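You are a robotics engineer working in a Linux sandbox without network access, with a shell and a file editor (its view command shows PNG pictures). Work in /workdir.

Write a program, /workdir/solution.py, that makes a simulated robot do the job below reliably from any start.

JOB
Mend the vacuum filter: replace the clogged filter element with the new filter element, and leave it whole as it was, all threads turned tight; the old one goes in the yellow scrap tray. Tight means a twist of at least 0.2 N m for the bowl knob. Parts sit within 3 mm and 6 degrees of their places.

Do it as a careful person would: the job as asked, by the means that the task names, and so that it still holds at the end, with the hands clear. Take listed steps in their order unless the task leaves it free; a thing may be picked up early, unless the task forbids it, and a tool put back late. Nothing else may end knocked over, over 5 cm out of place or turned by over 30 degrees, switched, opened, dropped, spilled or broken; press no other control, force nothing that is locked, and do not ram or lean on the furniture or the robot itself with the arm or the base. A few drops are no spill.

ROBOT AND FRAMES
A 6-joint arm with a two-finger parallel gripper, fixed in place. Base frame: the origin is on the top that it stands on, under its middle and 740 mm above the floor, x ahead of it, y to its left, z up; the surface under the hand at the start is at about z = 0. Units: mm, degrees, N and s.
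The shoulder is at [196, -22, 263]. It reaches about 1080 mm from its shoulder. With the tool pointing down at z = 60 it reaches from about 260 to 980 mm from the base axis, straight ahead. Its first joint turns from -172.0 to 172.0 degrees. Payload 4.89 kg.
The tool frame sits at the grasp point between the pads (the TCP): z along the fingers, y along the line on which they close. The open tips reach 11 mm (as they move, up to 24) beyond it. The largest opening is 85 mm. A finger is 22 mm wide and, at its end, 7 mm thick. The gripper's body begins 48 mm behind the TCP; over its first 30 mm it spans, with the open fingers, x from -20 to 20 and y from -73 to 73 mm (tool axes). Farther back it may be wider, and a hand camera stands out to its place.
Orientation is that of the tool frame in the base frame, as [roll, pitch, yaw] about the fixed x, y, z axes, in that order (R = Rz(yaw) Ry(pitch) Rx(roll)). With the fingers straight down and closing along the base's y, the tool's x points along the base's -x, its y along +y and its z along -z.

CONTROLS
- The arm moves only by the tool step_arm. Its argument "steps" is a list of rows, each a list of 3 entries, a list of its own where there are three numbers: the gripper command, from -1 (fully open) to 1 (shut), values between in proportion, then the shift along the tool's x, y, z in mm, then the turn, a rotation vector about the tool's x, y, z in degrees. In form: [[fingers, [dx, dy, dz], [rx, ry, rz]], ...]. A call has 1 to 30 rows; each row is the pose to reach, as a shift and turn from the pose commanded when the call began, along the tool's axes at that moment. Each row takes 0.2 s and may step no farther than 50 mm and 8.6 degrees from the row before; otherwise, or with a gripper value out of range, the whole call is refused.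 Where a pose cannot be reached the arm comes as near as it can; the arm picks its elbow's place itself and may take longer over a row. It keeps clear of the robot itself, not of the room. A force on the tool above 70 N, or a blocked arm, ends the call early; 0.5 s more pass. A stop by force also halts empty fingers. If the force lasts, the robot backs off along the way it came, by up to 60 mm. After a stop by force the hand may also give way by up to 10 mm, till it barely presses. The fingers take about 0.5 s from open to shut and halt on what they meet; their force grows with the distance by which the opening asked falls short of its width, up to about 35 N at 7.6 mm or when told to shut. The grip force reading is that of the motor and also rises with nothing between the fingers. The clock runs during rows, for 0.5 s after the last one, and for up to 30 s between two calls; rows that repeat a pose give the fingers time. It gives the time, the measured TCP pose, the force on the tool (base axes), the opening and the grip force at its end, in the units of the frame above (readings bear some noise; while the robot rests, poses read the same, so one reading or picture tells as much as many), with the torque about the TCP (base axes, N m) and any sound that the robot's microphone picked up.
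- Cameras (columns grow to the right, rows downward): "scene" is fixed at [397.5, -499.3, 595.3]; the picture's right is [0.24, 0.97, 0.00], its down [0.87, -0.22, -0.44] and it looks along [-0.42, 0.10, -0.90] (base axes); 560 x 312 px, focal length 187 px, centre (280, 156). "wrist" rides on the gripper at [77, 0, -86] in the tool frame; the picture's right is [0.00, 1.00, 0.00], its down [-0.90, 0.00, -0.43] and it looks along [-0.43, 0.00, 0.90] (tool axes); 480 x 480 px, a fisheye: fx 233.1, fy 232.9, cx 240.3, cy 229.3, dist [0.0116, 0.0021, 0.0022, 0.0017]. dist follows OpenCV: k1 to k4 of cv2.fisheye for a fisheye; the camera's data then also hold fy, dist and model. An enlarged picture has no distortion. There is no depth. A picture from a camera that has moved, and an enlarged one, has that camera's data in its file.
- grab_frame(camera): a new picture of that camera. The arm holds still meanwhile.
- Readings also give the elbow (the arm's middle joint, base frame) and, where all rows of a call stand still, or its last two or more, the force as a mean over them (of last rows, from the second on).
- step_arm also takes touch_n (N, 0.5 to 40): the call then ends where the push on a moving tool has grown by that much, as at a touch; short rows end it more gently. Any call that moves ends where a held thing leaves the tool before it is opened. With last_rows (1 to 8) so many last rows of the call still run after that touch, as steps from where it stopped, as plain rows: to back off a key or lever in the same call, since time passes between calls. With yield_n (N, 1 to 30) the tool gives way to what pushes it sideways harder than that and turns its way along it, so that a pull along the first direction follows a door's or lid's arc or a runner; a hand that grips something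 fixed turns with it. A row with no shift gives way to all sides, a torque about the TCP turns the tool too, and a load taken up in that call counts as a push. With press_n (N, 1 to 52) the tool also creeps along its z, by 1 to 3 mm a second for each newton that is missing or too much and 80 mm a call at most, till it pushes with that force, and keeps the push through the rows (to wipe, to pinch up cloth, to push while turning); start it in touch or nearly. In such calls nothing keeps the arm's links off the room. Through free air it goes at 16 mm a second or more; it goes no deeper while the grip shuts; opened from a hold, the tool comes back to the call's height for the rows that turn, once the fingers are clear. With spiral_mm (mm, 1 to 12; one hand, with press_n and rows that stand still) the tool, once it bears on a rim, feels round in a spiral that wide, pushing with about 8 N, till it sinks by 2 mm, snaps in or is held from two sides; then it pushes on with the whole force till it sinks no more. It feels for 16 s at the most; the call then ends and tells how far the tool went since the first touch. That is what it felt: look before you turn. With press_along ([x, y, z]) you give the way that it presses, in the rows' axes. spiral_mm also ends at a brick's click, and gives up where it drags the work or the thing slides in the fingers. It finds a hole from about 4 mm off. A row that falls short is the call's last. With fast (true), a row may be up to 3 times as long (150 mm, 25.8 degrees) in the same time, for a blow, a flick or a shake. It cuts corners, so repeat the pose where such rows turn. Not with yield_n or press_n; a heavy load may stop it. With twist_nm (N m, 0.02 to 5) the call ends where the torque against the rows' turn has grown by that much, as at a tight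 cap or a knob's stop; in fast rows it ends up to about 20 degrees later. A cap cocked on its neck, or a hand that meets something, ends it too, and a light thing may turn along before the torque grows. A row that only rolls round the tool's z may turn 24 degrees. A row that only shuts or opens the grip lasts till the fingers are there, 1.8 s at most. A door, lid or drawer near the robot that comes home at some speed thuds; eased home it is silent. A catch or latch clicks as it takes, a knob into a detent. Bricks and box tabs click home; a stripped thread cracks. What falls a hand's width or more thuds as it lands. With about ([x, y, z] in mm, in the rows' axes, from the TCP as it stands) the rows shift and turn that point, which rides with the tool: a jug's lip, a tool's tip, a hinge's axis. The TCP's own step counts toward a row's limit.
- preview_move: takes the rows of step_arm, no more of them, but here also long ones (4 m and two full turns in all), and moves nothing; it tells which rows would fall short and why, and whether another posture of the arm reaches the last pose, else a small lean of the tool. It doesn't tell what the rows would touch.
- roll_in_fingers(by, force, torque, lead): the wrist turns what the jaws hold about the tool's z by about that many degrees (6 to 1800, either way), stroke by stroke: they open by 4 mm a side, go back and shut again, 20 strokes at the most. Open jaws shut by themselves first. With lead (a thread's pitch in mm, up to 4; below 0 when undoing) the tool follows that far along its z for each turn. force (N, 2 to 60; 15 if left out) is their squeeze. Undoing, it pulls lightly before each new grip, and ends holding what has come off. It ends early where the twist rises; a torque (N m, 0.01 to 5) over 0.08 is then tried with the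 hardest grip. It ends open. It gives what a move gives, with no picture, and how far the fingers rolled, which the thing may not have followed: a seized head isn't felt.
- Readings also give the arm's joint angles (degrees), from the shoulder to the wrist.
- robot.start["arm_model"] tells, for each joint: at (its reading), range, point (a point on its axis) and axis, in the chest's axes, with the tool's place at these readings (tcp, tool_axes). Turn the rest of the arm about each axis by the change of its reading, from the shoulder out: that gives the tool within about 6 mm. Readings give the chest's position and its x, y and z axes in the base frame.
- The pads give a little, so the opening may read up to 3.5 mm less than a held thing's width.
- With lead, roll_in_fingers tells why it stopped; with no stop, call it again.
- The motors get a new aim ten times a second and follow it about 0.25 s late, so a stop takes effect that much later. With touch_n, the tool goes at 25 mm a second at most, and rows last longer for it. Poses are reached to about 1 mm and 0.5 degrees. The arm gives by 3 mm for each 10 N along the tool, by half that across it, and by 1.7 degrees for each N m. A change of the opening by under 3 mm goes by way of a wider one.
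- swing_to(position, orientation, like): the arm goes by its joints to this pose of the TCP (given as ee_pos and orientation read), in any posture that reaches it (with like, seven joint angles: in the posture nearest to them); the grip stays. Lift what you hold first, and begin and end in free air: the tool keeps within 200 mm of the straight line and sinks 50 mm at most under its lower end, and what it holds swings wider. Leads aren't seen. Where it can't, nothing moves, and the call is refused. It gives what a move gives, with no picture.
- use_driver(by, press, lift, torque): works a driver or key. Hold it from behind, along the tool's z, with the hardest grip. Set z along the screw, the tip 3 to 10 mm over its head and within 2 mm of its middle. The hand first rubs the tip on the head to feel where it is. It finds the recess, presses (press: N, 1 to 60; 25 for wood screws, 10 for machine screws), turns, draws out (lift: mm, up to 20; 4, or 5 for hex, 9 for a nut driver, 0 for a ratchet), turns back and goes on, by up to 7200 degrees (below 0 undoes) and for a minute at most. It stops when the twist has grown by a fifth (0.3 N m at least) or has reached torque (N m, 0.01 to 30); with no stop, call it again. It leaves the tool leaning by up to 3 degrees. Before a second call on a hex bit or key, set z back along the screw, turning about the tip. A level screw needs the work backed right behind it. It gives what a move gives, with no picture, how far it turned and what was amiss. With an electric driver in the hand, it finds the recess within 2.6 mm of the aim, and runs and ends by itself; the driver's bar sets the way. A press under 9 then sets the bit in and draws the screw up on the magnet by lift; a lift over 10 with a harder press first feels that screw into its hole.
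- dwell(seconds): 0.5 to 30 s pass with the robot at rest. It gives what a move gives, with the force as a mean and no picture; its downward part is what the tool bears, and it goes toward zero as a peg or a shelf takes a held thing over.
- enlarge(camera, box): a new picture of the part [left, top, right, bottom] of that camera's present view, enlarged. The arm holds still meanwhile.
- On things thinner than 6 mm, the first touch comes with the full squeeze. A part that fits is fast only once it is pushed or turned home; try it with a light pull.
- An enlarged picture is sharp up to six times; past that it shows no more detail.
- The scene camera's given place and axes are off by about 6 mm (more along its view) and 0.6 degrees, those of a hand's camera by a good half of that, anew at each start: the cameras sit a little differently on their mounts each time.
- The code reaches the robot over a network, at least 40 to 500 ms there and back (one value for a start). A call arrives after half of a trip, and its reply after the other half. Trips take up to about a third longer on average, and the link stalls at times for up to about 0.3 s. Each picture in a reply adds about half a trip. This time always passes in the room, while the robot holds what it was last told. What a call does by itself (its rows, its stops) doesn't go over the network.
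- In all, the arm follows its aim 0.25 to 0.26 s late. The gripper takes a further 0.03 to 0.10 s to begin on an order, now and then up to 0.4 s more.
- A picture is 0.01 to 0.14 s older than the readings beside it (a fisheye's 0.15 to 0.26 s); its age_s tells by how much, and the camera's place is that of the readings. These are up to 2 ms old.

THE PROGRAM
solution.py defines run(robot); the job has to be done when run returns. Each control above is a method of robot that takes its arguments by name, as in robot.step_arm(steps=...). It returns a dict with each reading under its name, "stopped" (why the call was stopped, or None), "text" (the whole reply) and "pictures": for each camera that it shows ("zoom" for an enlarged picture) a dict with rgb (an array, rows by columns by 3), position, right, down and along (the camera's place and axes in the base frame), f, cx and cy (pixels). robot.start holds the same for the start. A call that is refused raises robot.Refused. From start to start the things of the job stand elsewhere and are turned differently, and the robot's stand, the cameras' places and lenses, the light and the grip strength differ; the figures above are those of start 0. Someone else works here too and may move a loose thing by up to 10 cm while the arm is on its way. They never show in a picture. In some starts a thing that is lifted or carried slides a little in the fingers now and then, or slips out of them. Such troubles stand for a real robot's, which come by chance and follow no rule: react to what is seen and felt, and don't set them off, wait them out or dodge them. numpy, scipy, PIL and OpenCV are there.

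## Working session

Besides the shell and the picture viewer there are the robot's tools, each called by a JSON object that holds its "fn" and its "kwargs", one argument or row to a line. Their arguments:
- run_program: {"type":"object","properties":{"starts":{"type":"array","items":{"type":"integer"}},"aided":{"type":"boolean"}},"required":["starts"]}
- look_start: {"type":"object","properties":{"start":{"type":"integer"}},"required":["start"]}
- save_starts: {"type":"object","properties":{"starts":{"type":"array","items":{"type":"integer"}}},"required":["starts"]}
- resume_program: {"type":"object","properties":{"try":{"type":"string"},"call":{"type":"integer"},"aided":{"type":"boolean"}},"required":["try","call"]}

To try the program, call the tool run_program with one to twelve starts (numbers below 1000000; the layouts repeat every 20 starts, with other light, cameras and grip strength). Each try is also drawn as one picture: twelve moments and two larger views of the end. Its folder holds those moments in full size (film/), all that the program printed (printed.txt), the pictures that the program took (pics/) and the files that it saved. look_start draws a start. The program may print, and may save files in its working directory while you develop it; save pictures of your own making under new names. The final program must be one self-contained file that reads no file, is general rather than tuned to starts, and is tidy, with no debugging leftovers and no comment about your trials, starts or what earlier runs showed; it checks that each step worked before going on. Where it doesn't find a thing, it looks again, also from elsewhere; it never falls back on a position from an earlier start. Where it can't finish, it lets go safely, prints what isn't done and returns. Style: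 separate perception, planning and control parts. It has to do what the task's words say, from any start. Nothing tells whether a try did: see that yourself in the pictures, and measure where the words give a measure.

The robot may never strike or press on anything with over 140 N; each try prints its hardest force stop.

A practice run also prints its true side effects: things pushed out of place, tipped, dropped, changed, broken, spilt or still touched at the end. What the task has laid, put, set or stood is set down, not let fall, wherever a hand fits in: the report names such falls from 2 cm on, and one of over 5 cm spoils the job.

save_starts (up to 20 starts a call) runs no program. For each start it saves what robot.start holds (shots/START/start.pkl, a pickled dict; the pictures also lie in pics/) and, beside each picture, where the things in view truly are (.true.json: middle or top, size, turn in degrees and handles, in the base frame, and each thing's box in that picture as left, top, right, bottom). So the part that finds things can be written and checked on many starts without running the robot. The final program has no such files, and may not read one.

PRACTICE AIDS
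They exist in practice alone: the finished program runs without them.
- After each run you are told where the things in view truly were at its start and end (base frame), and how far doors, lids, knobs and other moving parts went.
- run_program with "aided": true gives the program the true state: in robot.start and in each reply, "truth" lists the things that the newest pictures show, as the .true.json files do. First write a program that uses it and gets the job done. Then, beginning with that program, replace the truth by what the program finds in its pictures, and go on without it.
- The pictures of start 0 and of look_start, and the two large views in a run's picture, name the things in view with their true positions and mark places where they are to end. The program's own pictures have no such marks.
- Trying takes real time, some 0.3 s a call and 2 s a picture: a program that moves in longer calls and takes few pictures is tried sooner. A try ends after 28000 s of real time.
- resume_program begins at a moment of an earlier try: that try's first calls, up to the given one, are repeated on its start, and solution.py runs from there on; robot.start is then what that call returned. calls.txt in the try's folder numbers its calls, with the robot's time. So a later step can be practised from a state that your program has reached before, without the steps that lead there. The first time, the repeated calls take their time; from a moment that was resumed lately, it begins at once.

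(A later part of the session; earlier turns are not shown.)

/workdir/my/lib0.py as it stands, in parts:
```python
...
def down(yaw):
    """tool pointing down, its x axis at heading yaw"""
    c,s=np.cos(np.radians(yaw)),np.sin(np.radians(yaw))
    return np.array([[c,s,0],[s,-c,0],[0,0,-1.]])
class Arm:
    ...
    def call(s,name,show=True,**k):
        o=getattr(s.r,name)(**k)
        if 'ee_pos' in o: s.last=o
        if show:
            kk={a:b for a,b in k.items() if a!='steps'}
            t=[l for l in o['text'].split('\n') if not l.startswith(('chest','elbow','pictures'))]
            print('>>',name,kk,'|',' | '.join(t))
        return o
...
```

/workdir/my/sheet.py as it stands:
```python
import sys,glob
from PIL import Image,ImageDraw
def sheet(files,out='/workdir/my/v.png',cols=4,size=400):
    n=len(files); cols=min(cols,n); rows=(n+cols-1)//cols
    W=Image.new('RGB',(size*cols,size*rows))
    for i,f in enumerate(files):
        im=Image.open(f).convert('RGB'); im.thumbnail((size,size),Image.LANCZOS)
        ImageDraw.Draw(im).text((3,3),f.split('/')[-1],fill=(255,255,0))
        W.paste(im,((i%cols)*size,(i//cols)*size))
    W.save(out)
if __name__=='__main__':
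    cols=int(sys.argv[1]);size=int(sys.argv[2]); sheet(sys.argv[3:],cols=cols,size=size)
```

{"fn": "resume_program", "kwargs": {
  "try": "runs/005_start0",
  "call": 40,
  "aided": true
}}

```text
start 0: the program ran to its end; ended at 340 s after 102 calls; force stops 0; side effects: none; picture: runs/006_start0/film.png
truly, at the start (base frame, mm): filter head middle [234.0, -453.0, 72.0], turned -100.0 degrees; new filter element middle [359.0, -425.0, 28.0], turned -82.0 degrees; baffle plate middle [234.0, -453.0, 104.0], turned -100.0 degrees; filter bowl middle [234.0, -453.0, 78.0], turned -100.0 degrees; bowl knob middle [234.0, -453.0, 137.0], turned -100.0 degrees; clogged filter element middle [234.0, -453.0, 68.0], turned -100.0 degrees; yellow scrap tray top [277.0, -712.0, 4.0], turned -115.0 degrees; scrap tray middle [277.0, -712.0, 18.0], turned -115.0 degrees
truly, at the end (base frame, mm): filter head middle [234.0, -452.0, 72.0], turned -100.0 degrees; new filter element middle [359.0, -425.0, 28.0], turned -82.0 degrees; baffle plate middle [109.0, -369.0, 8.0], turned -113.0 degrees; filter bowl middle [111.0, -462.0, 38.0], turned -101.0 degrees; sealing ring middle [131.0, -641.0, 6.0], turned -101.0 degrees; bowl knob middle [129.0, -560.0, 9.0], turned -105.0 degrees; clogged filter element middle [274.0, -711.0, 32.0], turned -101.0 degrees; yellow scrap tray top [277.0, -712.0, 4.0], turned -115.0 degrees; scrap tray middle [277.0, -712.0, 18.0], turned -115.0 degrees
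-179.9] | force: [-0.8, 0.4, -0.3] | ft_torque: [0.03, 0.02, -0.01] | finger_gap: 16.7 | grip_force: 35.0 | joint angles: [-103.4, 22.2, 0.0, 144.9, 167.2, 90.1, -103.5] | joints allow a turn about the tool's z of: [270.0, -70.0] | stopped in row 4: the force on the tool changed by as much as was asked; the commanded pose now lies on the row's line, as far along as the tool got
   truth {'filter head': ([234.0, -452.0, 72.0], -100.0, 0), 'new filter element': ([359.0, -425.0, 28.0], -82.0, 0), 'baffle plate': ([109.0, -369.0, 8.0], -113.0, 0), 'filter bowl': ([111.0, -462.0, 38.0], -101.0, 0), 'sealing ring': ([131.0, -641.0, 6.0], -101.0, 0), 'bowl knob': ([129.0, -560.0, 9.0], -105.0, 0), 'clogged filter element': ([234.0, -453.0, 68.0], -100.0, 0), 'filter parts tray': ([279.0, -189.0, 10.0], -69.0, 0), 'scrap tray': ([277.0, -712.0, 18.0], -115.0, 0)}
>> step_arm {} | time: 301.0 | ee_pos: [236.8, -451.7, 103.3] | orientation: [-179.9, 0.0, 179.6] | force: [0.3, 0.1, 0.1] | mean force: [-0.2, -0.29, 0.11] | ft_torque: [-0.01, -0.01, -0.01] | finger_gap: 39.6 | grip_force: 34.7 | joint angles: [-84.7, 19.0, 0.0, 125.6, 144.7, 90.0, -84.3] | joints allow a turn about the tool's z of: [260.0, -90.0]
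>> step_arm {} | time: 304.5 | ee_pos: [234.3, -451.4, 218.7] | orientation: [-179.9, 0.0, -179.9] | force: [0.1, 0.1, -0.8] | ft_torque: [-0.02, 0.02, 0.01] | finger_gap: 39.6 | grip_force: 34.6 | joint angles: [-85.0, 5.9, 0.0, 119.2, 125.2, 90.0, -85.1] | joints allow a turn about the tool's z of: [260.0, -90.0]
>> step_arm {'touch_n': 3} | time: 311.9 | ee_pos: [276.7, -711.3, 67.2] | orientation: [-179.9, 0.2, -179.9] | force: [0.2, -0.8, 0.3] | ft_torque: [0.0, 0.03, -0.01] | finger_gap: 39.6 | grip_force: 34.2 | joint angles: [-83.5, 48.4, 0.0, 78.6, 127.1, 89.8, -83.6] | joints allow a turn about the tool's z of: [250.0, -90.0] | stopped in row 5: the force on the tool changed by as much as was asked; the commanded pose now lies on the row's line, as far along as the tool got
   truth {'filter head': ([234.0, -452.0, 72.0], -100.0, 0), 'new filter element': ([359.0, -425.0, 28.0], -82.0, 0), 'baffle plate': ([109.0, -369.0, 8.0], -113.0, 0), 'filter bowl': ([111.0, -462.0, 38.0], -101.0, 0), 'sealing ring': ([131.0, -641.0, 6.0], -101.0, 0), 'bowl knob': ([129.0, -560.0, 9.0], -105.0, 0), 'clogged filter element': ([274.0, -711.0, 32.0], -101.0, 0), 'scrap tray': ([277.0, -712.0, 18.0], -115.0, 0), 'filter leaflet': ([540.0, -586.0, 133.0], -98.0, 0)}
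```

```bash
cd /workdir; d=$(ls -d runs/*/ | tail -1); cut -c1-330 $d/printed.txt; ls $d; cd $d; python /workdir/my/sheet.py 4 400 b_*.png s_*.png t_*.png
```

```text
>> step_arm {} | time: 221.9 | ee_pos: [233.6, -451.5, 187.9] | orientation: [-179.6, -0.1, -110.4] | force: [-1.3, 0.4, 0.8] | ft_torque: [0.0, 0.04, -0.05] | finger_gap: 33.0 | grip_force: 34.6 | joint angles: [-85.2, 8.7, 0.0, 121.6, 130.5, 89.7, -154.8] | joints allow a turn about the tool's z of: [330.0, -20.0]
>> step_arm {'touch_n': 3} | time: 231.4 | ee_pos: [129.8, -560.7, 23.4] | orientation: [-180.0, 0.0, -179.8] | force: [0.0, 0.6, -0.1] | ft_torque: [-0.01, 0.02, 0.01] | finger_gap: 33.0 | grip_force: 34.8 | joint angles: [-96.6, 36.5, 0.0, 113.5, 149.9, 90.0, -96.8] | joints allow a turn about the tool's z of: [270.0, -70.0] |
   truth {'bowl knob': ([129.0, -560.0, 9.0], -105.0, 0)}
>> step_arm {} | time: 241.9 | ee_pos: [233.6, -452.8, 141.6] | orientation: [179.7, 0.1, -180.0] | force: [0.2, -0.3, 1.3] | mean force: [0.21, 0.14, 0.15] | ft_torque: [-0.02, 0.01, 0.01] | finger_gap: 25.5 | grip_force: 34.9 | joint angles: [-85.1, 14.2, 0.0, 123.7, 137.7, 89.9, -85.2] | joints allow a turn about the tool's z
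>> step_arm {} | time: 244.2 | ee_pos: [234.0, -451.7, 182.1] | orientation: [179.8, 0.1, -180.0] | force: [0.2, -0.1, -0.3] | ft_torque: [-0.01, -0.05, -0.03] | finger_gap: 25.5 | grip_force: 34.9 | joint angles: [-85.1, 9.5, 0.0, 121.6, 130.8, 89.9, -85.1] | joints allow a turn about the tool's z of: [260.0, -90.0]
>> step_arm {'touch_n': 3} | time: 251.8 | ee_pos: [130.9, -640.8, 25.7] | orientation: [179.9, 0.1, -179.9] | force: [0.1, -0.4, 1.1] | ft_torque: [0.0, 0.02, 0.0] | finger_gap: 25.5 | grip_force: 34.8 | joint angles: [-95.7, 42.7, 0.0, 99.0, 141.7, 89.9, -95.8] | joints allow a turn about the tool's z of: [270.0, -80.0] | stop
   truth {'filter head': ([234.0, -452.0, 72.0], -100.0, 0), 'new filter element': ([359.0, -425.0, 28.0], -82.0, 0), 'baffle plate': ([234.0, -452.0, 104.0], -100.0, 0), 'filter bowl': ([234.0, -452.0, 78.0], -100.0, 0), 'sealing ring': ([131.0, -641.0, 6.0], -101.0, 0), 'bowl knob': ([129.0, -560.0, 9.0], -105.0, 0), 'clogged 
>> step_arm {} | time: 262.5 | ee_pos: [233.5, -452.4, 108.2] | orientation: [179.8, 0.0, -180.0] | force: [-0.5, 0.3, -0.6] | mean force: [0.05, 0.18, 0.22] | ft_torque: [0.04, 0.0, -0.01] | finger_gap: 56.0 | grip_force: 34.2 | joint angles: [-85.1, 18.4, 0.0, 125.3, 143.5, 90.0, -85.2] | joints allow a turn about the tool's z
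>> step_arm {} | time: 266.0 | ee_pos: [232.5, -452.2, 222.4] | orientation: [179.8, 0.0, -180.0] | force: [0.0, -0.3, 0.0] | ft_torque: [0.0, 0.04, 0.0] | finger_gap: 56.0 | grip_force: 34.4 | joint angles: [-85.2, 5.7, 0.0, 118.6, 124.1, 90.0, -85.3] | joints allow a turn about the tool's z of: [260.0, -90.0]
>> step_arm {'touch_n': 3} | time: 272.4 | ee_pos: [111.0, -462.1, 72.6] | orientation: [180.0, 0.1, -179.9] | force: [0.0, -0.7, -0.2] | ft_torque: [0.04, -0.02, 0.02] | finger_gap: 56.0 | grip_force: 34.5 | joint angles: [-100.5, 21.6, 0.0, 129.6, 151.1, 89.9, -100.6] | joints allow a turn about the tool's z of: [270.0, -70.0]
   truth {'filter head': ([234.0, -452.0, 72.0], -100.0, 0), 'new filter element': ([359.0, -425.0, 28.0], -82.0, 0), 'baffle plate': ([234.0, -452.0, 104.0], -100.0, 0), 'filter bowl': ([111.0, -462.0, 38.0], -101.0, 0), 'sealing ring': ([131.0, -641.0, 6.0], -101.0, 0), 'bowl knob': ([129.0, -560.0, 9.0], -105.0, 0), 'clogged 
>> step_arm {} | time: 281.6 | ee_pos: [233.3, -452.6, 128.2] | orientation: [179.8, 0.0, -179.9] | force: [0.6, -0.3, 0.3] | mean force: [-0.03, 0.3, 0.17] | ft_torque: [-0.01, 0.01, 0.03] | finger_gap: 17.4 | grip_force: 34.6 | joint angles: [-85.1, 15.8, 0.0, 124.4, 140.1, 90.0, -85.2] | joints allow a turn about the tool's z
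>> step_arm {} | time: 284.2 | ee_pos: [234.4, -452.3, 186.8] | orientation: [179.8, 0.0, -179.9] | force: [0.1, 0.9, -0.2] | ft_torque: [0.01, 0.0, 0.0] | finger_gap: 17.4 | grip_force: 34.6 | joint angles: [-85.0, 9.1, 0.0, 121.1, 130.1, 90.0, -85.1] | joints allow a turn about the tool's z of: [260.0, -90.0]
>> step_arm {'touch_n': 3} | time: 290.8 | ee_pos: [109.3, -369.2, 32.1] | orientation: [180.0, -0.1, -179.9] | force: [-0.8, 0.4, -0.3] | ft_torque: [0.03, 0.02, -0.01] | finger_gap: 16.7 | grip_force: 35.0 | joint angles: [-103.4, 22.2, 0.0, 144.9, 167.2, 90.1, -103.5] | joints allow a turn about the tool's z of: [270.0, -70.0
   truth {'filter head': ([234.0, -452.0, 72.0], -100.0, 0), 'new filter element': ([359.0, -425.0, 28.0], -82.0, 0), 'baffle plate': ([109.0, -369.0, 8.0], -113.0, 0), 'filter bowl': ([111.0, -462.0, 38.0], -101.0, 0), 'sealing ring': ([131.0, -641.0, 6.0], -101.0, 0), 'bowl knob': ([129.0, -560.0, 9.0], -105.0, 0), 'clogged fi
>> step_arm {} | time: 301.0 | ee_pos: [236.8, -451.7, 103.3] | orientation: [-179.9, 0.0, 179.6] | force: [0.3, 0.1, 0.1] | mean force: [-0.2, -0.29, 0.11] | ft_torque: [-0.01, -0.01, -0.01] | finger_gap: 39.6 | grip_force: 34.7 | joint angles: [-84.7, 19.0, 0.0, 125.6, 144.7, 90.0, -84.3] | joints allow a turn about the tool's
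>> step_arm {} | time: 304.5 | ee_pos: [234.3, -451.4, 218.7] | orientation: [-179.9, 0.0, -179.9] | force: [0.1, 0.1, -0.8] | ft_torque: [-0.02, 0.02, 0.01] | finger_gap: 39.6 | grip_force: 34.6 | joint angles: [-85.0, 5.9, 0.0, 119.2, 125.2, 90.0, -85.1] | joints allow a turn about the tool's z of: [260.0, -90.0]
>> step_arm {'touch_n': 3} | time: 311.9 | ee_pos: [276.7, -711.3, 67.2] | orientation: [-179.9, 0.2, -179.9] | force: [0.2, -0.8, 0.3] | ft_torque: [0.0, 0.03, -0.01] | finger_gap: 39.6 | grip_force: 34.2 | joint angles: [-83.5, 48.4, 0.0, 78.6, 127.1, 89.8, -83.6] | joints allow a turn about the tool's z of: [250.0, -90.0] | s
   truth {'filter head': ([234.0, -452.0, 72.0], -100.0, 0), 'new filter element': ([359.0, -425.0, 28.0], -82.0, 0), 'baffle plate': ([109.0, -369.0, 8.0], -113.0, 0), 'filter bowl': ([111.0, -462.0, 38.0], -101.0, 0), 'sealing ring': ([131.0, -641.0, 6.0], -101.0, 0), 'bowl knob': ([129.0, -560.0, 9.0], -105.0, 0), 'clogged fi
b_baffle.png
b_bowl.png
b_old.png
b_ring.png
b_rod.png
calls.txt
film
film.png
h0_baffle.png
h0_bowl.png
h0_old.png
h0_ring.png
h_baffle.png
h_bowl.png
h_knob.png
h_old.png
h_ring.png
pics
printed.txt
s_baffle.png
s_bowl.png
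s_knob.png
s_ring.png
s_rod.png
solution.py
t_baffle.png
t_bowl.png
t_knob.png
t_ring.png
```

View /workdir/my/v.png

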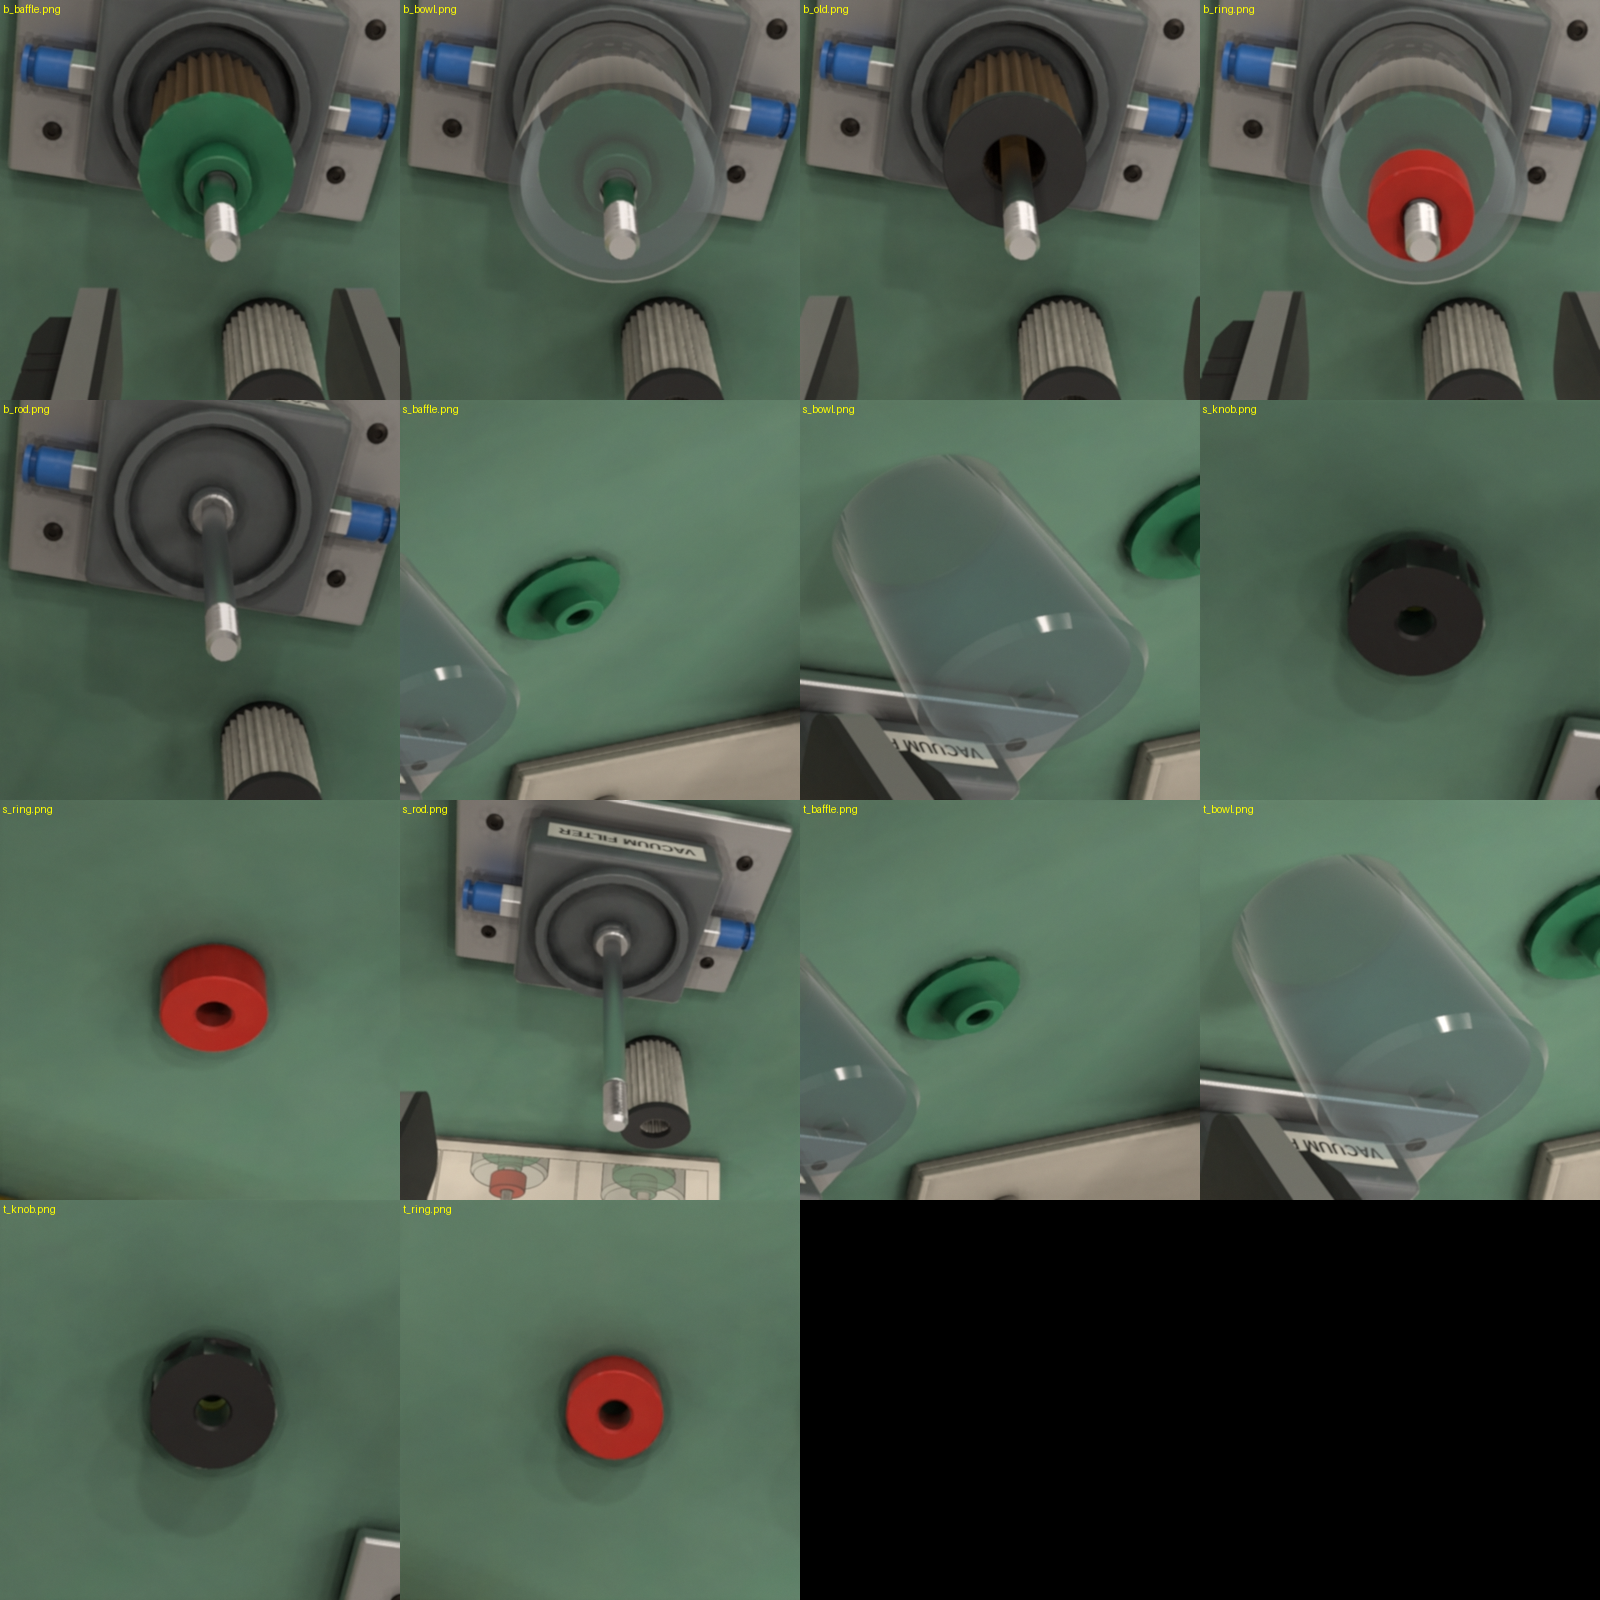

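```bash
cd /workdir/runs/006_start0; python /workdir/my/sheet.py 5 320 h0_*.png h_*.png; tail -32 calls.txt | tr '\n' ';'; for f in $(ls pics/*wrist.json | tail -8); do cut -c1-150 $f; echo; done
```

```text
111 314.8 s step_arm;112 315.1 s grab_frame;113 317.8 s step_arm;114 318.1 s grab_frame;115 318.6 s enlarge;116 320.3 s step_arm;117 320.6 s grab_frame;118 321.1 s enlarge;119 323.1 s step_arm;120 323.4 s grab_frame;121 323.8 s enlarge;122 325.4 s step_arm;123 325.7 s grab_frame;124 326.1 s enlarge;125 327.9 s step_arm;126 328.2 s grab_frame;127 328.6 s enlarge;128 330.4 s step_arm;129 330.8 s grab_frame;130 331.2 s enlarge;131 332.8 s step_arm;132 333.1 s grab_frame;133 333.6 s enlarge;134 334.9 s step_arm;135 335.2 s grab_frame;136 335.7 s enlarge;137 337.1 s step_arm;138 337.4 s grab_frame;139 337.9 s enlarge;140 339.2 s step_arm;141 339.5 s grab_frame;142 340.0 s enlarge;{"position": [13.2, -560.8, 286.8], "right": [0.0028, 1.0, 0.0047], "down": [0.906, -0.0045, 0.4233], "along": [0.4233, 0.0031, -0.906], "f": 233.1, "

{"position": [-31.0, -562.5, 236.0], "right": [0.0021, 1.0, 0.0017], "down": [0.7988, -0.0027, 0.6016], "along": [0.6016, 0.0001, -0.7988], "f": 233.1

{"position": [13.2, -638.4, 287.3], "right": [0.0015, 1.0, -0.0071], "down": [0.9035, 0.0016, 0.4286], "along": [0.4286, -0.0071, -0.9034], "f": 233.1

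{"position": [-62.1, -641.1, 199.9], "right": [0.0005, 1.0, -0.0001], "down": [0.7155, -0.0003, 0.6985], "along": [0.6985, -0.0004, -0.7155], "f": 233

{"position": [-50.8, -606.0, 219.3], "right": [-0.0076, 1.0, 0.0029], "down": [0.7625, 0.0039, 0.6469], "along": [0.6469, 0.0072, -0.7625], "f": 233.1

{"position": [-50.9, -606.1, 219.3], "right": [-0.0075, 1.0, 0.0029], "down": [0.7624, 0.0038, 0.647], "along": [0.647, 0.0072, -0.7624], "f": 233.1, 

{"position": [-50.9, -606.1, 219.3], "right": [-0.0076, 1.0, 0.0029], "down": [0.7624, 0.0039, 0.647], "along": [0.647, 0.0072, -0.7624], "f": 233.1, 

{"position": [-50.9, -606.1, 219.3], "right": [-0.0075, 1.0, 0.0029], "down": [0.7624, 0.0038, 0.647], "along": [0.647, 0.0072, -0.7624], "f": 233.1, 
```

View /workdir/my/v.png

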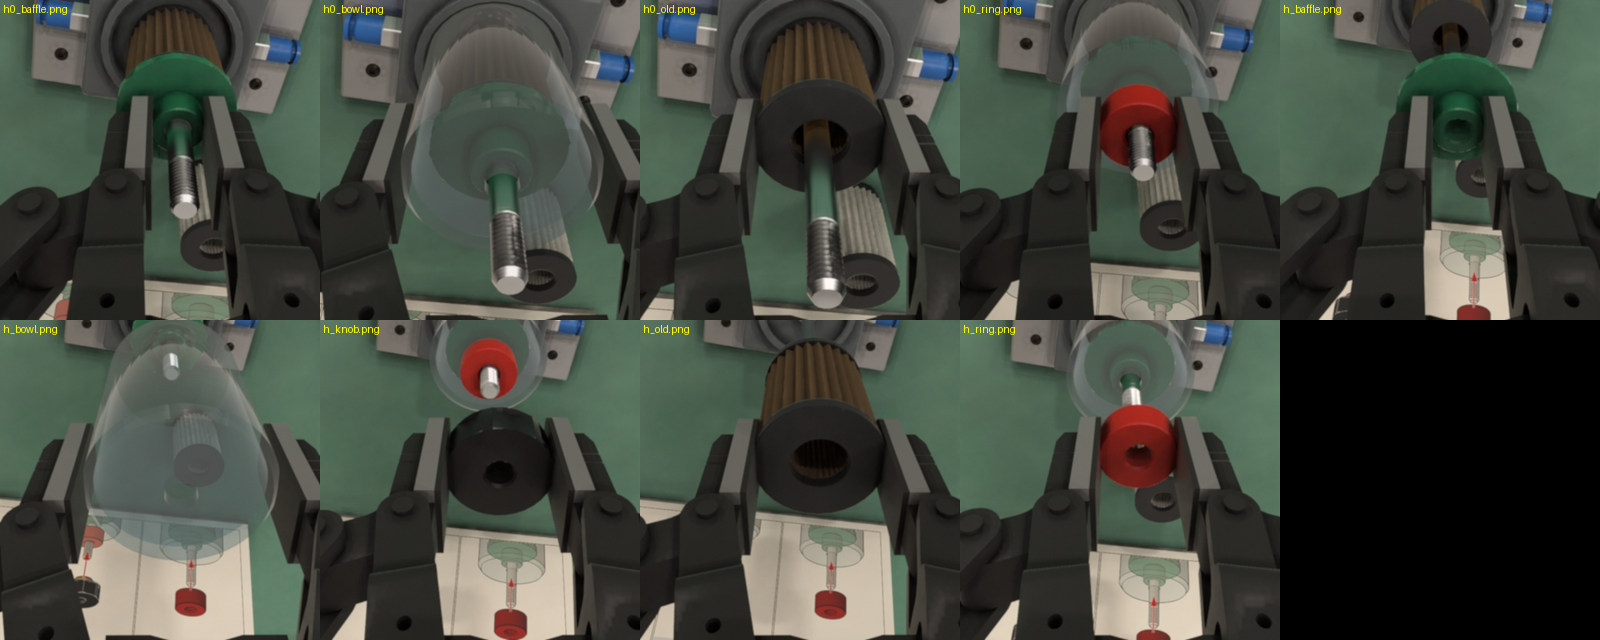

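View /workdir/runs/006_start0/film.png

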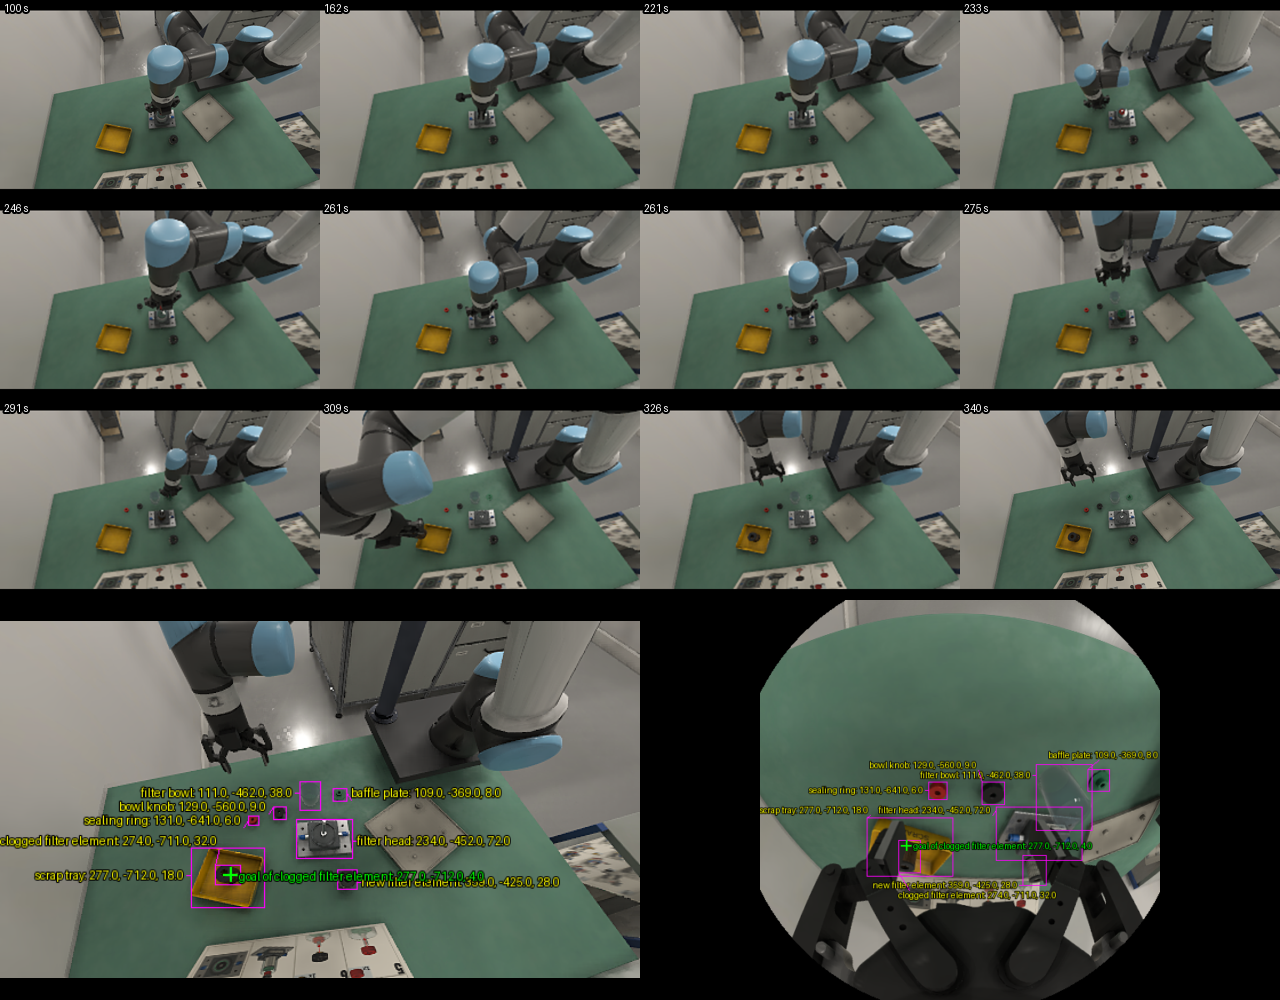

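```bash
cd /workdir; cat my/lib0.py > solution.py; cat >> solution.py <<'EOF'
def pv(a,poses):
    p0,R0=a.p,a.R
    rows=[[-1,(R0.T@(np.array(p,float)-p0)).tolist(),Rot.from_matrix(R0.T@R).as_rotvec(degrees=True).tolist()] for p,R in poses]
    o=a.r.preview_move(steps=rows)
    return o
def run(robot):
    a=Arm(robot); D=down(180)
    print(robot.start['arm_model'])
    for p in [(250,-500,350),(70,-460,200),(0,-500,200),(0,-700,25),(50,-400,25),(50,-300,25),(200,-250,25),(-100,-600,300),(300,0,25),(100,500,25),(-100,600,300)]:
        o=pv(a,[((250,-500,350),D),((p[0],p[1],350),D),(p,D)] if p[1]<0 else [((500,0,350),D),((p[0],p[1],350),D),(p,D)])
        print(p,{k:v for k,v in o.items() if k not in('truth','pictures')})
    if a.last['joint angles'][1]<-60:
        try:
            a.call('swing_to',position=[250,-450,400],orientation=[180,0,180],like=[-80,0,0,100,100,90,-80])
        except robot.Refused as e: print('refused',e)
EOF
```

```text
(no output)
```

{"fn": "run_program", "kwargs": {
  "starts": [0,11]
}}

```text
start 0: the program ran to its end; ended at 3 s after 11 calls; force stops 0; side effects: none; picture: runs/007_start0/film.png
truly, at the start (base frame, mm): filter head middle [234.0, -453.0, 72.0], turned -100.0 degrees; new filter element middle [359.0, -425.0, 28.0], turned -82.0 degrees; baffle plate middle [234.0, -453.0, 104.0], turned -100.0 degrees; filter bowl middle [234.0, -453.0, 78.0], turned -100.0 degrees; bowl knob middle [234.0, -453.0, 137.0], turned -100.0 degrees; clogged filter element middle [234.0, -453.0, 68.0], turned -100.0 degrees; yellow scrap tray top [277.0, -712.0, 4.0], turned -115.0 degrees; scrap tray middle [277.0, -712.0, 18.0], turned -115.0 degrees
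truly, at the end (base frame, mm): filter head middle [234.0, -453.0, 72.0], turned -100.0 degrees; new filter element middle [359.0, -425.0, 28.0], turned -82.0 degrees; baffle plate middle [234.0, -453.0, 104.0], turned -100.0 degrees; filter bowl middle [234.0, -453.0, 78.0], turned -100.0 degrees; bowl knob middle [234.0, -453.0, 137.0], turned -100.0 degrees; clogged filter element middle [234.0, -453.0, 68.0], turned -100.0 degrees; yellow scrap tray top [277.0, -712.0, 4.0], turned -115.0 degrees; scrap tray middle [277.0, -712.0, 18.0], turned -115.0 degrees
arm would meet the robot's body; short by 30.0 mm and 0.0 degrees; no clear posture reaches the last pose from here; it does with the tool turned by [-11.0, 11.0, 0.0] degrees about the base axes)", 'would fall short': "row 2, 3 (row 2: the arm would meet the robot's body; short by 30.0 mm and 0.0 degrees; no clear posture reaches the last pose from here; it does with the tool turned by [-11.0, 11.0, 0.0] degrees about the base axes)"}
(50, -300, 25) {'stopped': None, 'text': "would fall short: row 2, 3 (row 2: the arm would meet the robot's body; short by 56.0 mm and 0.0 degrees; no clear posture reaches the last pose from here; it does with the tool turned by [0.0, 15.0, 0.0] degrees about the base axes)", 'would fall short': "row 2, 3 (row 2: the arm would meet the robot's body; short by 56.0 mm and 0.0 degrees; no clear posture reaches the last pose from here; it does with the tool turned by [0.0, 15.0, 0.0] degrees about the base axes)"}
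(200, -250, 25) {'stopped': None, 'text': 'every row is in reach', 'every row is in reach': ''}
(-100, -600, 300) {'stopped': None, 'text': "would fall short: row 2, 3 (row 2: the arm would meet the robot's body; short by 60.0 mm and 0.0 degrees; another posture of the arm reaches the last pose)", 'would fall short': "row 2, 3 (row 2: the arm would meet the robot's body; short by 60.0 mm and 0.0 degrees; another posture of the arm reaches the last pose)"}
(300, 0, 25) {'stopped': None, 'text': "would fall short: row 3 (row 3: the arm would meet the robot's body; short by 112.0 mm and 0.0 degrees; another posture of the arm reaches the last pose)", 'would fall short': "row 3 (row 3: the arm would meet the robot's body; short by 112.0 mm and 0.0 degrees; another posture of the arm reaches the last pose)"}
(100, 500, 25) {'stopped': None, 'text': "would fall short: row 2, 3 (row 2: the arm would meet the robot's body; short by 241.0 mm and 0.0 degrees; another posture of the arm reaches the last pose)", 'would fall short': "row 2, 3 (row 2: the arm would meet the robot's body; short by 241.0 mm and 0.0 degrees; another posture of the arm reaches the last pose)"}
(-100, 600, 300) {'stopped': None, 'text': "would fall short: row 2, 3 (row 2: the arm would meet the robot's body; short by 480.0 mm and 0.0 degrees; another posture of the arm reaches the last pose)", 'would fall short': "row 2, 3 (row 2: the arm would meet the robot's body; short by 480.0 mm and 0.0 degrees; another posture of the arm reaches the last pose)"}

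start 11: the program ran to its end; ended at 2 s after 12 calls; force stops 0; side effects: none; picture: runs/007_start11/film.png
truly, at the start (base frame, mm): filter head middle [111.0, -525.0, 72.0], turned -29.0 degrees; new filter element middle [277.0, -444.0, 28.0], turned -23.0 degrees; filter bowl middle [111.0, -525.0, 78.0], turned -29.0 degrees; clogged filter element middle [111.0, -525.0, 68.0], turned -29.0 degrees; yellow scrap tray top [225.0, -709.0, 4.0], turned -106.0 degrees
truly, at the end (base frame, mm): filter head middle [111.0, -525.0, 72.0], turned -29.0 degrees; new filter element middle [277.0, -444.0, 28.0], turned -23.0 degrees; filter bowl middle [111.0, -525.0, 78.0], turned -29.0 degrees; clogged filter element middle [111.0, -525.0, 68.0], turned -29.0 degrees; yellow scrap tray top [225.0, -709.0, 4.0], turned -106.0 degrees
urned by [-11.0, 11.0, 0.0] degrees about the base axes)', 'would fall short': 'row 2, 3 (row 2: joint 2 at its end (1 is at the shoulder); short by 141.0 mm and 0.0 degrees; no clear posture reaches the last pose from here; it does with the tool turned by [-11.0, 11.0, 0.0] degrees about the base axes)'}
(50, -300, 25) {'stopped': None, 'text': 'would fall short: row 2, 3 (row 2: joint 2 at its end (1 is at the shoulder); short by 220.0 mm and 0.0 degrees; no clear posture reaches the last pose from here; it does with the tool turned by [0.0, 15.0, 0.0] degrees about the base axes)', 'would fall short': 'row 2, 3 (row 2: joint 2 at its end (1 is at the shoulder); short by 220.0 mm and 0.0 degrees; no clear posture reaches the last pose from here; it does with the tool turned by [0.0, 15.0, 0.0] degrees about the base axes)'}
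(200, -250, 25) {'stopped': None, 'text': 'would fall short: row 2, 3 (row 2: joint 2 at its end (1 is at the shoulder); short by 197.0 mm and 0.0 degrees; another posture of the arm reaches the last pose)', 'would fall short': 'row 2, 3 (row 2: joint 2 at its end (1 is at the shoulder); short by 197.0 mm and 0.0 degrees; another posture of the arm reaches the last pose)'}
(-100, -600, 300) {'stopped': None, 'text': 'every row is in reach', 'every row is in reach': ''}
(300, 0, 25) {'stopped': None, 'text': 'would fall short: row 1, 2, 3 (row 1: joint 1 at its end (1 is at the shoulder); short by 338.0 mm and 0.0 degrees; another posture of the arm reaches the last pose)', 'would fall short': 'row 1, 2, 3 (row 1: joint 1 at its end (1 is at the shoulder); short by 338.0 mm and 0.0 degrees; another posture of the arm reaches the last pose)'}
(100, 500, 25) {'stopped': None, 'text': 'would fall short: row 1, 2, 3 (row 1: joint 1 at its end (1 is at the shoulder); short by 338.0 mm and 0.0 degrees; another posture of the arm reaches the last pose)', 'would fall short': 'row 1, 2, 3 (row 1: joint 1 at its end (1 is at the shoulder); short by 338.0 mm and 0.0 degrees; another posture of the arm reaches the last pose)'}
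(-100, 600, 300) {'stopped': None, 'text': 'would fall short: row 1, 2, 3 (row 1: joint 1 at its end (1 is at the shoulder); short by 338.0 mm and 0.0 degrees; another posture of the arm reaches the last pose)', 'would fall short': 'row 1, 2, 3 (row 1: joint 1 at its end (1 is at the shoulder); short by 338.0 mm and 0.0 degrees; another posture of the arm reaches the last pose)'}
refused it found no way there; nothing moved
```

```bash
cd /workdir; for d in $(ls -d runs/*/ | tail -2); do echo $d; cut -c1-900 $d/printed.txt; done
```

```text
runs/007_start0/
{'at': [-99.33, 16.39, 0.0, 88.1, 104.49, 90.0, -99.32], 'range': [[-170.0, 170.0], [-95.0, 112.0], [0.0, 0.0], [2.0, 164.0], [-66.0, 273.0], [-170.0, 170.0], [-175.0, 175.0]], 'point': [[60.0, 0.0, 0.0], [196.2, -22.4, 0.0], [196.2, -22.4, 0.0], [47.5, -119.5, 407.8], [-14.1, -494.0, 309.7], [111.3, -514.6, 309.7], [95.1, -613.2, 209.7]], 'axis': [[0.0, 0.0, 1.0], [0.9868, -0.1621, 0.0], [0.0, 0.0, 0.0], [0.9868, -0.1621, 0.0], [-0.9868, 0.1621, 0.0], [0.1621, 0.9868, 0.0], [0.0001, 0.0, -1.0]], 'slides': [False, False, False, False, False, False, False], 'tcp': [95.1, -613.2, 67.6], 'tool_axes': [[-1.0, 0.0001, -0.0001], [0.0001, 1.0, 0.0], [0.0001, 0.0, -1.0]]}
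(250, -500, 350) {'stopped': None, 'text': 'every row is in reach', 'every row is in reach': ''}
(70, -460, 200) {'stopped': None, 'text': 'every row is in reach', 'every row is in reach': ''}
(0, -500, 200) {'stopped': None, 'text': 'every row is in reach', 'every row is in reach': ''}
(0, -700, 25) {'stopped': None, 'text': 'every row is in reach', 'every row is in reach': ''}
(50, -400, 25) {'stopped': None, 'text': "would fall short: row 2, 3 (row 2: the arm would meet the robot's body; short by 30.0 mm and 0.0 degrees; no clear posture reaches the last pose from here; it does with the tool turned by [-11.0, 11.0, 0.0] degrees about the base axes)", 'would fall short': "row 2, 3 (row 2: the arm would meet the robot's body; short by 30.0 mm and 0.0 degrees; no clear posture reaches the last pose from here; it does with the tool turned by [-11.0, 11.0, 0.0] degrees about the base axes)"}
(50, -300, 25) {'stopped': None, 'text': "would fall short: row 2, 3 (row 2: the arm would meet the robot's body; short by 56.0 mm and 0.0 degrees; no clear posture reaches the last pose from here; it does with the tool turned by [0.0, 15.0, 0.0] degrees about the base axes)", 'would fall short': "row 2, 3 (row 2: the arm would meet the robot's body; short by 56.0 mm and 0.0 degrees; no clear posture reaches the last pose from here; it does with the tool turned by [0.0, 15.0, 0.0] degrees about the base axes)"}
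(200, -250, 25) {'stopped': None, 'text': 'every row is in reach', 'every row is in reach': ''}
(-100, -600, 300) {'stopped': None, 'text': "would fall short: row 2, 3 (row 2: the arm would meet the robot's body; short by 60.0 mm and 0.0 degrees; another posture of the arm reaches the last pose)", 'would fall short': "row 2, 3 (row 2: the arm would meet the robot's body; short by 60.0 mm and 0.0 degrees; another posture of the arm reaches the last pose)"}
(300, 0, 25) {'stopped': None, 'text': "would fall short: row 3 (row 3: the arm would meet the robot's body; short by 112.0 mm and 0.0 degrees; another posture of the arm reaches the last pose)", 'would fall short': "row 3 (row 3: the arm would meet the robot's body; short by 112.0 mm and 0.0 degrees; another posture of the arm reaches the last pose)"}
(100, 500, 25) {'stopped': None, 'text': "would fall short: row 2, 3 (row 2: the arm would meet the robot's body; short by 241.0 mm and 0.0 degrees; another posture of the arm reaches the last pose)", 'would fall short': "row 2, 3 (row 2: the arm would meet the robot's body; short by 241.0 mm and 0.0 degrees; another posture of the arm reaches the last pose)"}
(-100, 600, 300) {'stopped': None, 'text': "would fall short: row 2, 3 (row 2: the arm would meet the robot's body; short by 480.0 mm and 0.0 degrees; another posture of the arm reaches the last pose)", 'would fall short': "row 2, 3 (row 2: the arm would meet the robot's body; short by 480.0 mm and 0.0 degrees; another posture of the arm reaches the last pose)"}
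runs/007_start11/
{'at': [77.2, -91.82, 0.0, 81.69, -10.11, 89.98, 77.23], 'range': [[-170.0, 170.0], [-95.0, 112.0], [0.0, 0.0], [2.0, 164.0], [-66.0, 273.0], [-170.0, 170.0], [-175.0, 175.0]], 'point': [[60.0, 0.0, 0.0], [-74.6, 30.6, 0.0], [-74.6, 30.6, 0.0], [-41.0, -412.7, -13.5], [-56.2, -479.9, 372.4], [-180.1, -451.8, 372.4], [-157.9, -354.2, 272.4]], 'axis': [[0.0, 0.0, 1.0], [-0.9751, 0.2216, 0.0], [0.0, 0.0, 0.0], [-0.9751, 0.2216, 0.0], [0.9751, -0.2216, 0.0], [-0.2216, -0.9751, -0.0004], [-0.0003, 0.0005, -1.0]], 'slides': [False, False, False, False, False, False, False], 'tcp': [-158.0, -354.1, 130.4], 'tool_axes': [[-1.0, 0.0005, 0.0003], [0.0005, 1.0, 0.0005], [-0.0003, 0.0005, -1.0]]}
(250, -500, 350) {'stopped': None, 'text': 'every row is in reach', 'every row is in reach': ''}
(70, -460, 200) {'stopped': None, 'text': 'would fall short: row 2, 3 (row 2: joint 2 at its end (1 is at the shoulder); short by 58.0 mm and 0.0 degrees; another posture of the arm reaches the last pose)', 'would fall short': 'row 2, 3 (row 2: joint 2 at its end (1 is at the shoulder); short by 58.0 mm and 0.0 degrees; another posture of the arm reaches the last pose)'}
(0, -500, 200) {'stopped': None, 'text': 'would fall short: row 3 (row 3: joint 2 at its end (1 is at the shoulder); short by 140.0 mm and 0.0 degrees; another posture of the arm reaches the last pose)', 'would fall short': 'row 3 (row 3: joint 2 at its end (1 is at the shoulder); short by 140.0 mm and 0.0 degrees; another posture of the arm reaches the last pose)'}
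(0, -700, 25) {'stopped': None, 'text': 'would fall short: row 2, 3 (row 2: joint 3 at its end (1 is at the shoulder); short by 62.0 mm and 0.0 degrees; another posture of the arm reaches the last pose)', 'would fall short': 'row 2, 3 (row 2: joint 3 at its end (1 is at the shoulder); short by 62.0 mm and 0.0 degrees; another posture of the arm reaches the last pose)'}
(50, -400, 25) {'stopped': None, 'text': 'would fall short: row 2, 3 (row 2: joint 2 at its end (1 is at the shoulder); short by 141.0 mm and 0.0 degrees; no clear posture reaches the last pose from here; it does with the tool turned by [-11.0, 11.0, 0.0] degrees about the base axes)', 'would fall short': 'row 2, 3 (row 2: joint 2 at its end (1 is at the shoulder); short by 141.0 mm and 0.0 degrees; no clear posture reaches the last pose from here; it does with the tool turned by [-11.0, 11.0, 0.0] degrees about the base axes)'}
(50, -300, 25) {'stopped': None, 'text': 'would fall short: row 2, 3 (row 2: joint 2 at its end (1 is at the shoulder); short by 220.0 mm and 0.0 degrees; no clear posture reaches the last pose from here; it does with the tool turned by [0.0, 15.0, 0.0] degrees about the base axes)', 'would fall short': 'row 2, 3 (row 2: joint 2 at its end (1 is at the shoulder); short by 220.0 mm and 0.0 degrees; no clear posture reaches the last pose from here; it does with the tool turned by [0.0, 15.0, 0.0] degrees about the base axes)'}
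(200, -250, 25) {'stopped': None, 'text': 'would fall short: row 2, 3 (row 2: joint 2 at its end (1 is at the shoulder); short by 197.0 mm and 0.0 degrees; another posture of the arm reaches the last pose)', 'would fall short': 'row 2, 3 (row 2: joint 2 at its end (1 is at the shoulder); short by 197.0 mm and 0.0 degrees; another posture of the arm reaches the last pose)'}
(-100, -600, 300) {'stopped': None, 'text': 'every row is in reach', 'every row is in reach': ''}
(300, 0, 25) {'stopped': None, 'text': 'would fall short: row 1, 2, 3 (row 1: joint 1 at its end (1 is at the shoulder); short by 338.0 mm and 0.0 degrees; another posture of the arm reaches the last pose)', 'would fall short': 'row 1, 2, 3 (row 1: joint 1 at its end (1 is at the shoulder); short by 338.0 mm and 0.0 degrees; another posture of the arm reaches the last pose)'}
(100, 500, 25) {'stopped': None, 'text': 'would fall short: row 1, 2, 3 (row 1: joint 1 at its end (1 is at the shoulder); short by 338.0 mm and 0.0 degrees; another posture of the arm reaches the last pose)', 'would fall short': 'row 1, 2, 3 (row 1: joint 1 at its end (1 is at the shoulder); short by 338.0 mm and 0.0 degrees; another posture of the arm reaches the last pose)'}
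(-100, 600, 300) {'stopped': None, 'text': 'would fall short: row 1, 2, 3 (row 1: joint 1 at its end (1 is at the shoulder); short by 338.0 mm and 0.0 degrees; another posture of the arm reaches the last pose)', 'would fall short': 'row 1, 2, 3 (row 1: joint 1 at its end (1 is at the shoulder); short by 338.0 mm and 0.0 degrees; another posture of the arm reaches the last pose)'}
refused it found no way there; nothing moved
```

{"fn": "save_starts", "kwargs": {
  "starts": [20,21,22,23,24,25,26,27,28,29,30,31,32,33,34,35,36,37,38,39]
}}

```text
shots/20: start.pkl, pics/000_scene.true.json, pics/000_wrist.true.json
shots/21: start.pkl, pics/000_scene.true.json, pics/000_wrist.true.json
shots/22: start.pkl, pics/000_scene.true.json, pics/000_wrist.true.json
shots/23: start.pkl, pics/000_scene.true.json, pics/000_wrist.true.json
shots/24: start.pkl, pics/000_scene.true.json, pics/000_wrist.true.json
shots/25: start.pkl, pics/000_scene.true.json, pics/000_wrist.true.json
shots/26: start.pkl, pics/000_scene.true.json, pics/000_wrist.true.json
shots/27: start.pkl, pics/000_scene.true.json, pics/000_wrist.true.json
shots/28: start.pkl, pics/000_scene.true.json, pics/000_wrist.true.json
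shots/29: start.pkl, pics/000_scene.true.json, pics/000_wrist.true.json
shots/30: start.pkl, pics/000_scene.true.json, pics/000_wrist.true.json
shots/31: start.pkl, pics/000_scene.true.json, pics/000_wrist.true.json
shots/32: start.pkl, pics/000_scene.true.json, pics/000_wrist.true.json
shots/33: start.pkl, pics/000_scene.true.json, pics/000_wrist.true.json
shots/34: start.pkl, pics/000_scene.true.json, pics/000_wrist.true.json
shots/35: start.pkl, pics/000_scene.true.json, pics/000_wrist.true.json
shots/36: start.pkl, pics/000_scene.true.json, pics/000_wrist.true.json
shots/37: start.pkl, pics/000_scene.true.json, pics/000_wrist.true.json
shots/38: start.pkl, pics/000_scene.true.json, pics/000_wrist.true.json
shots/39: start.pkl, pics/000_scene.true.json, pics/000_wrist.true.json
```

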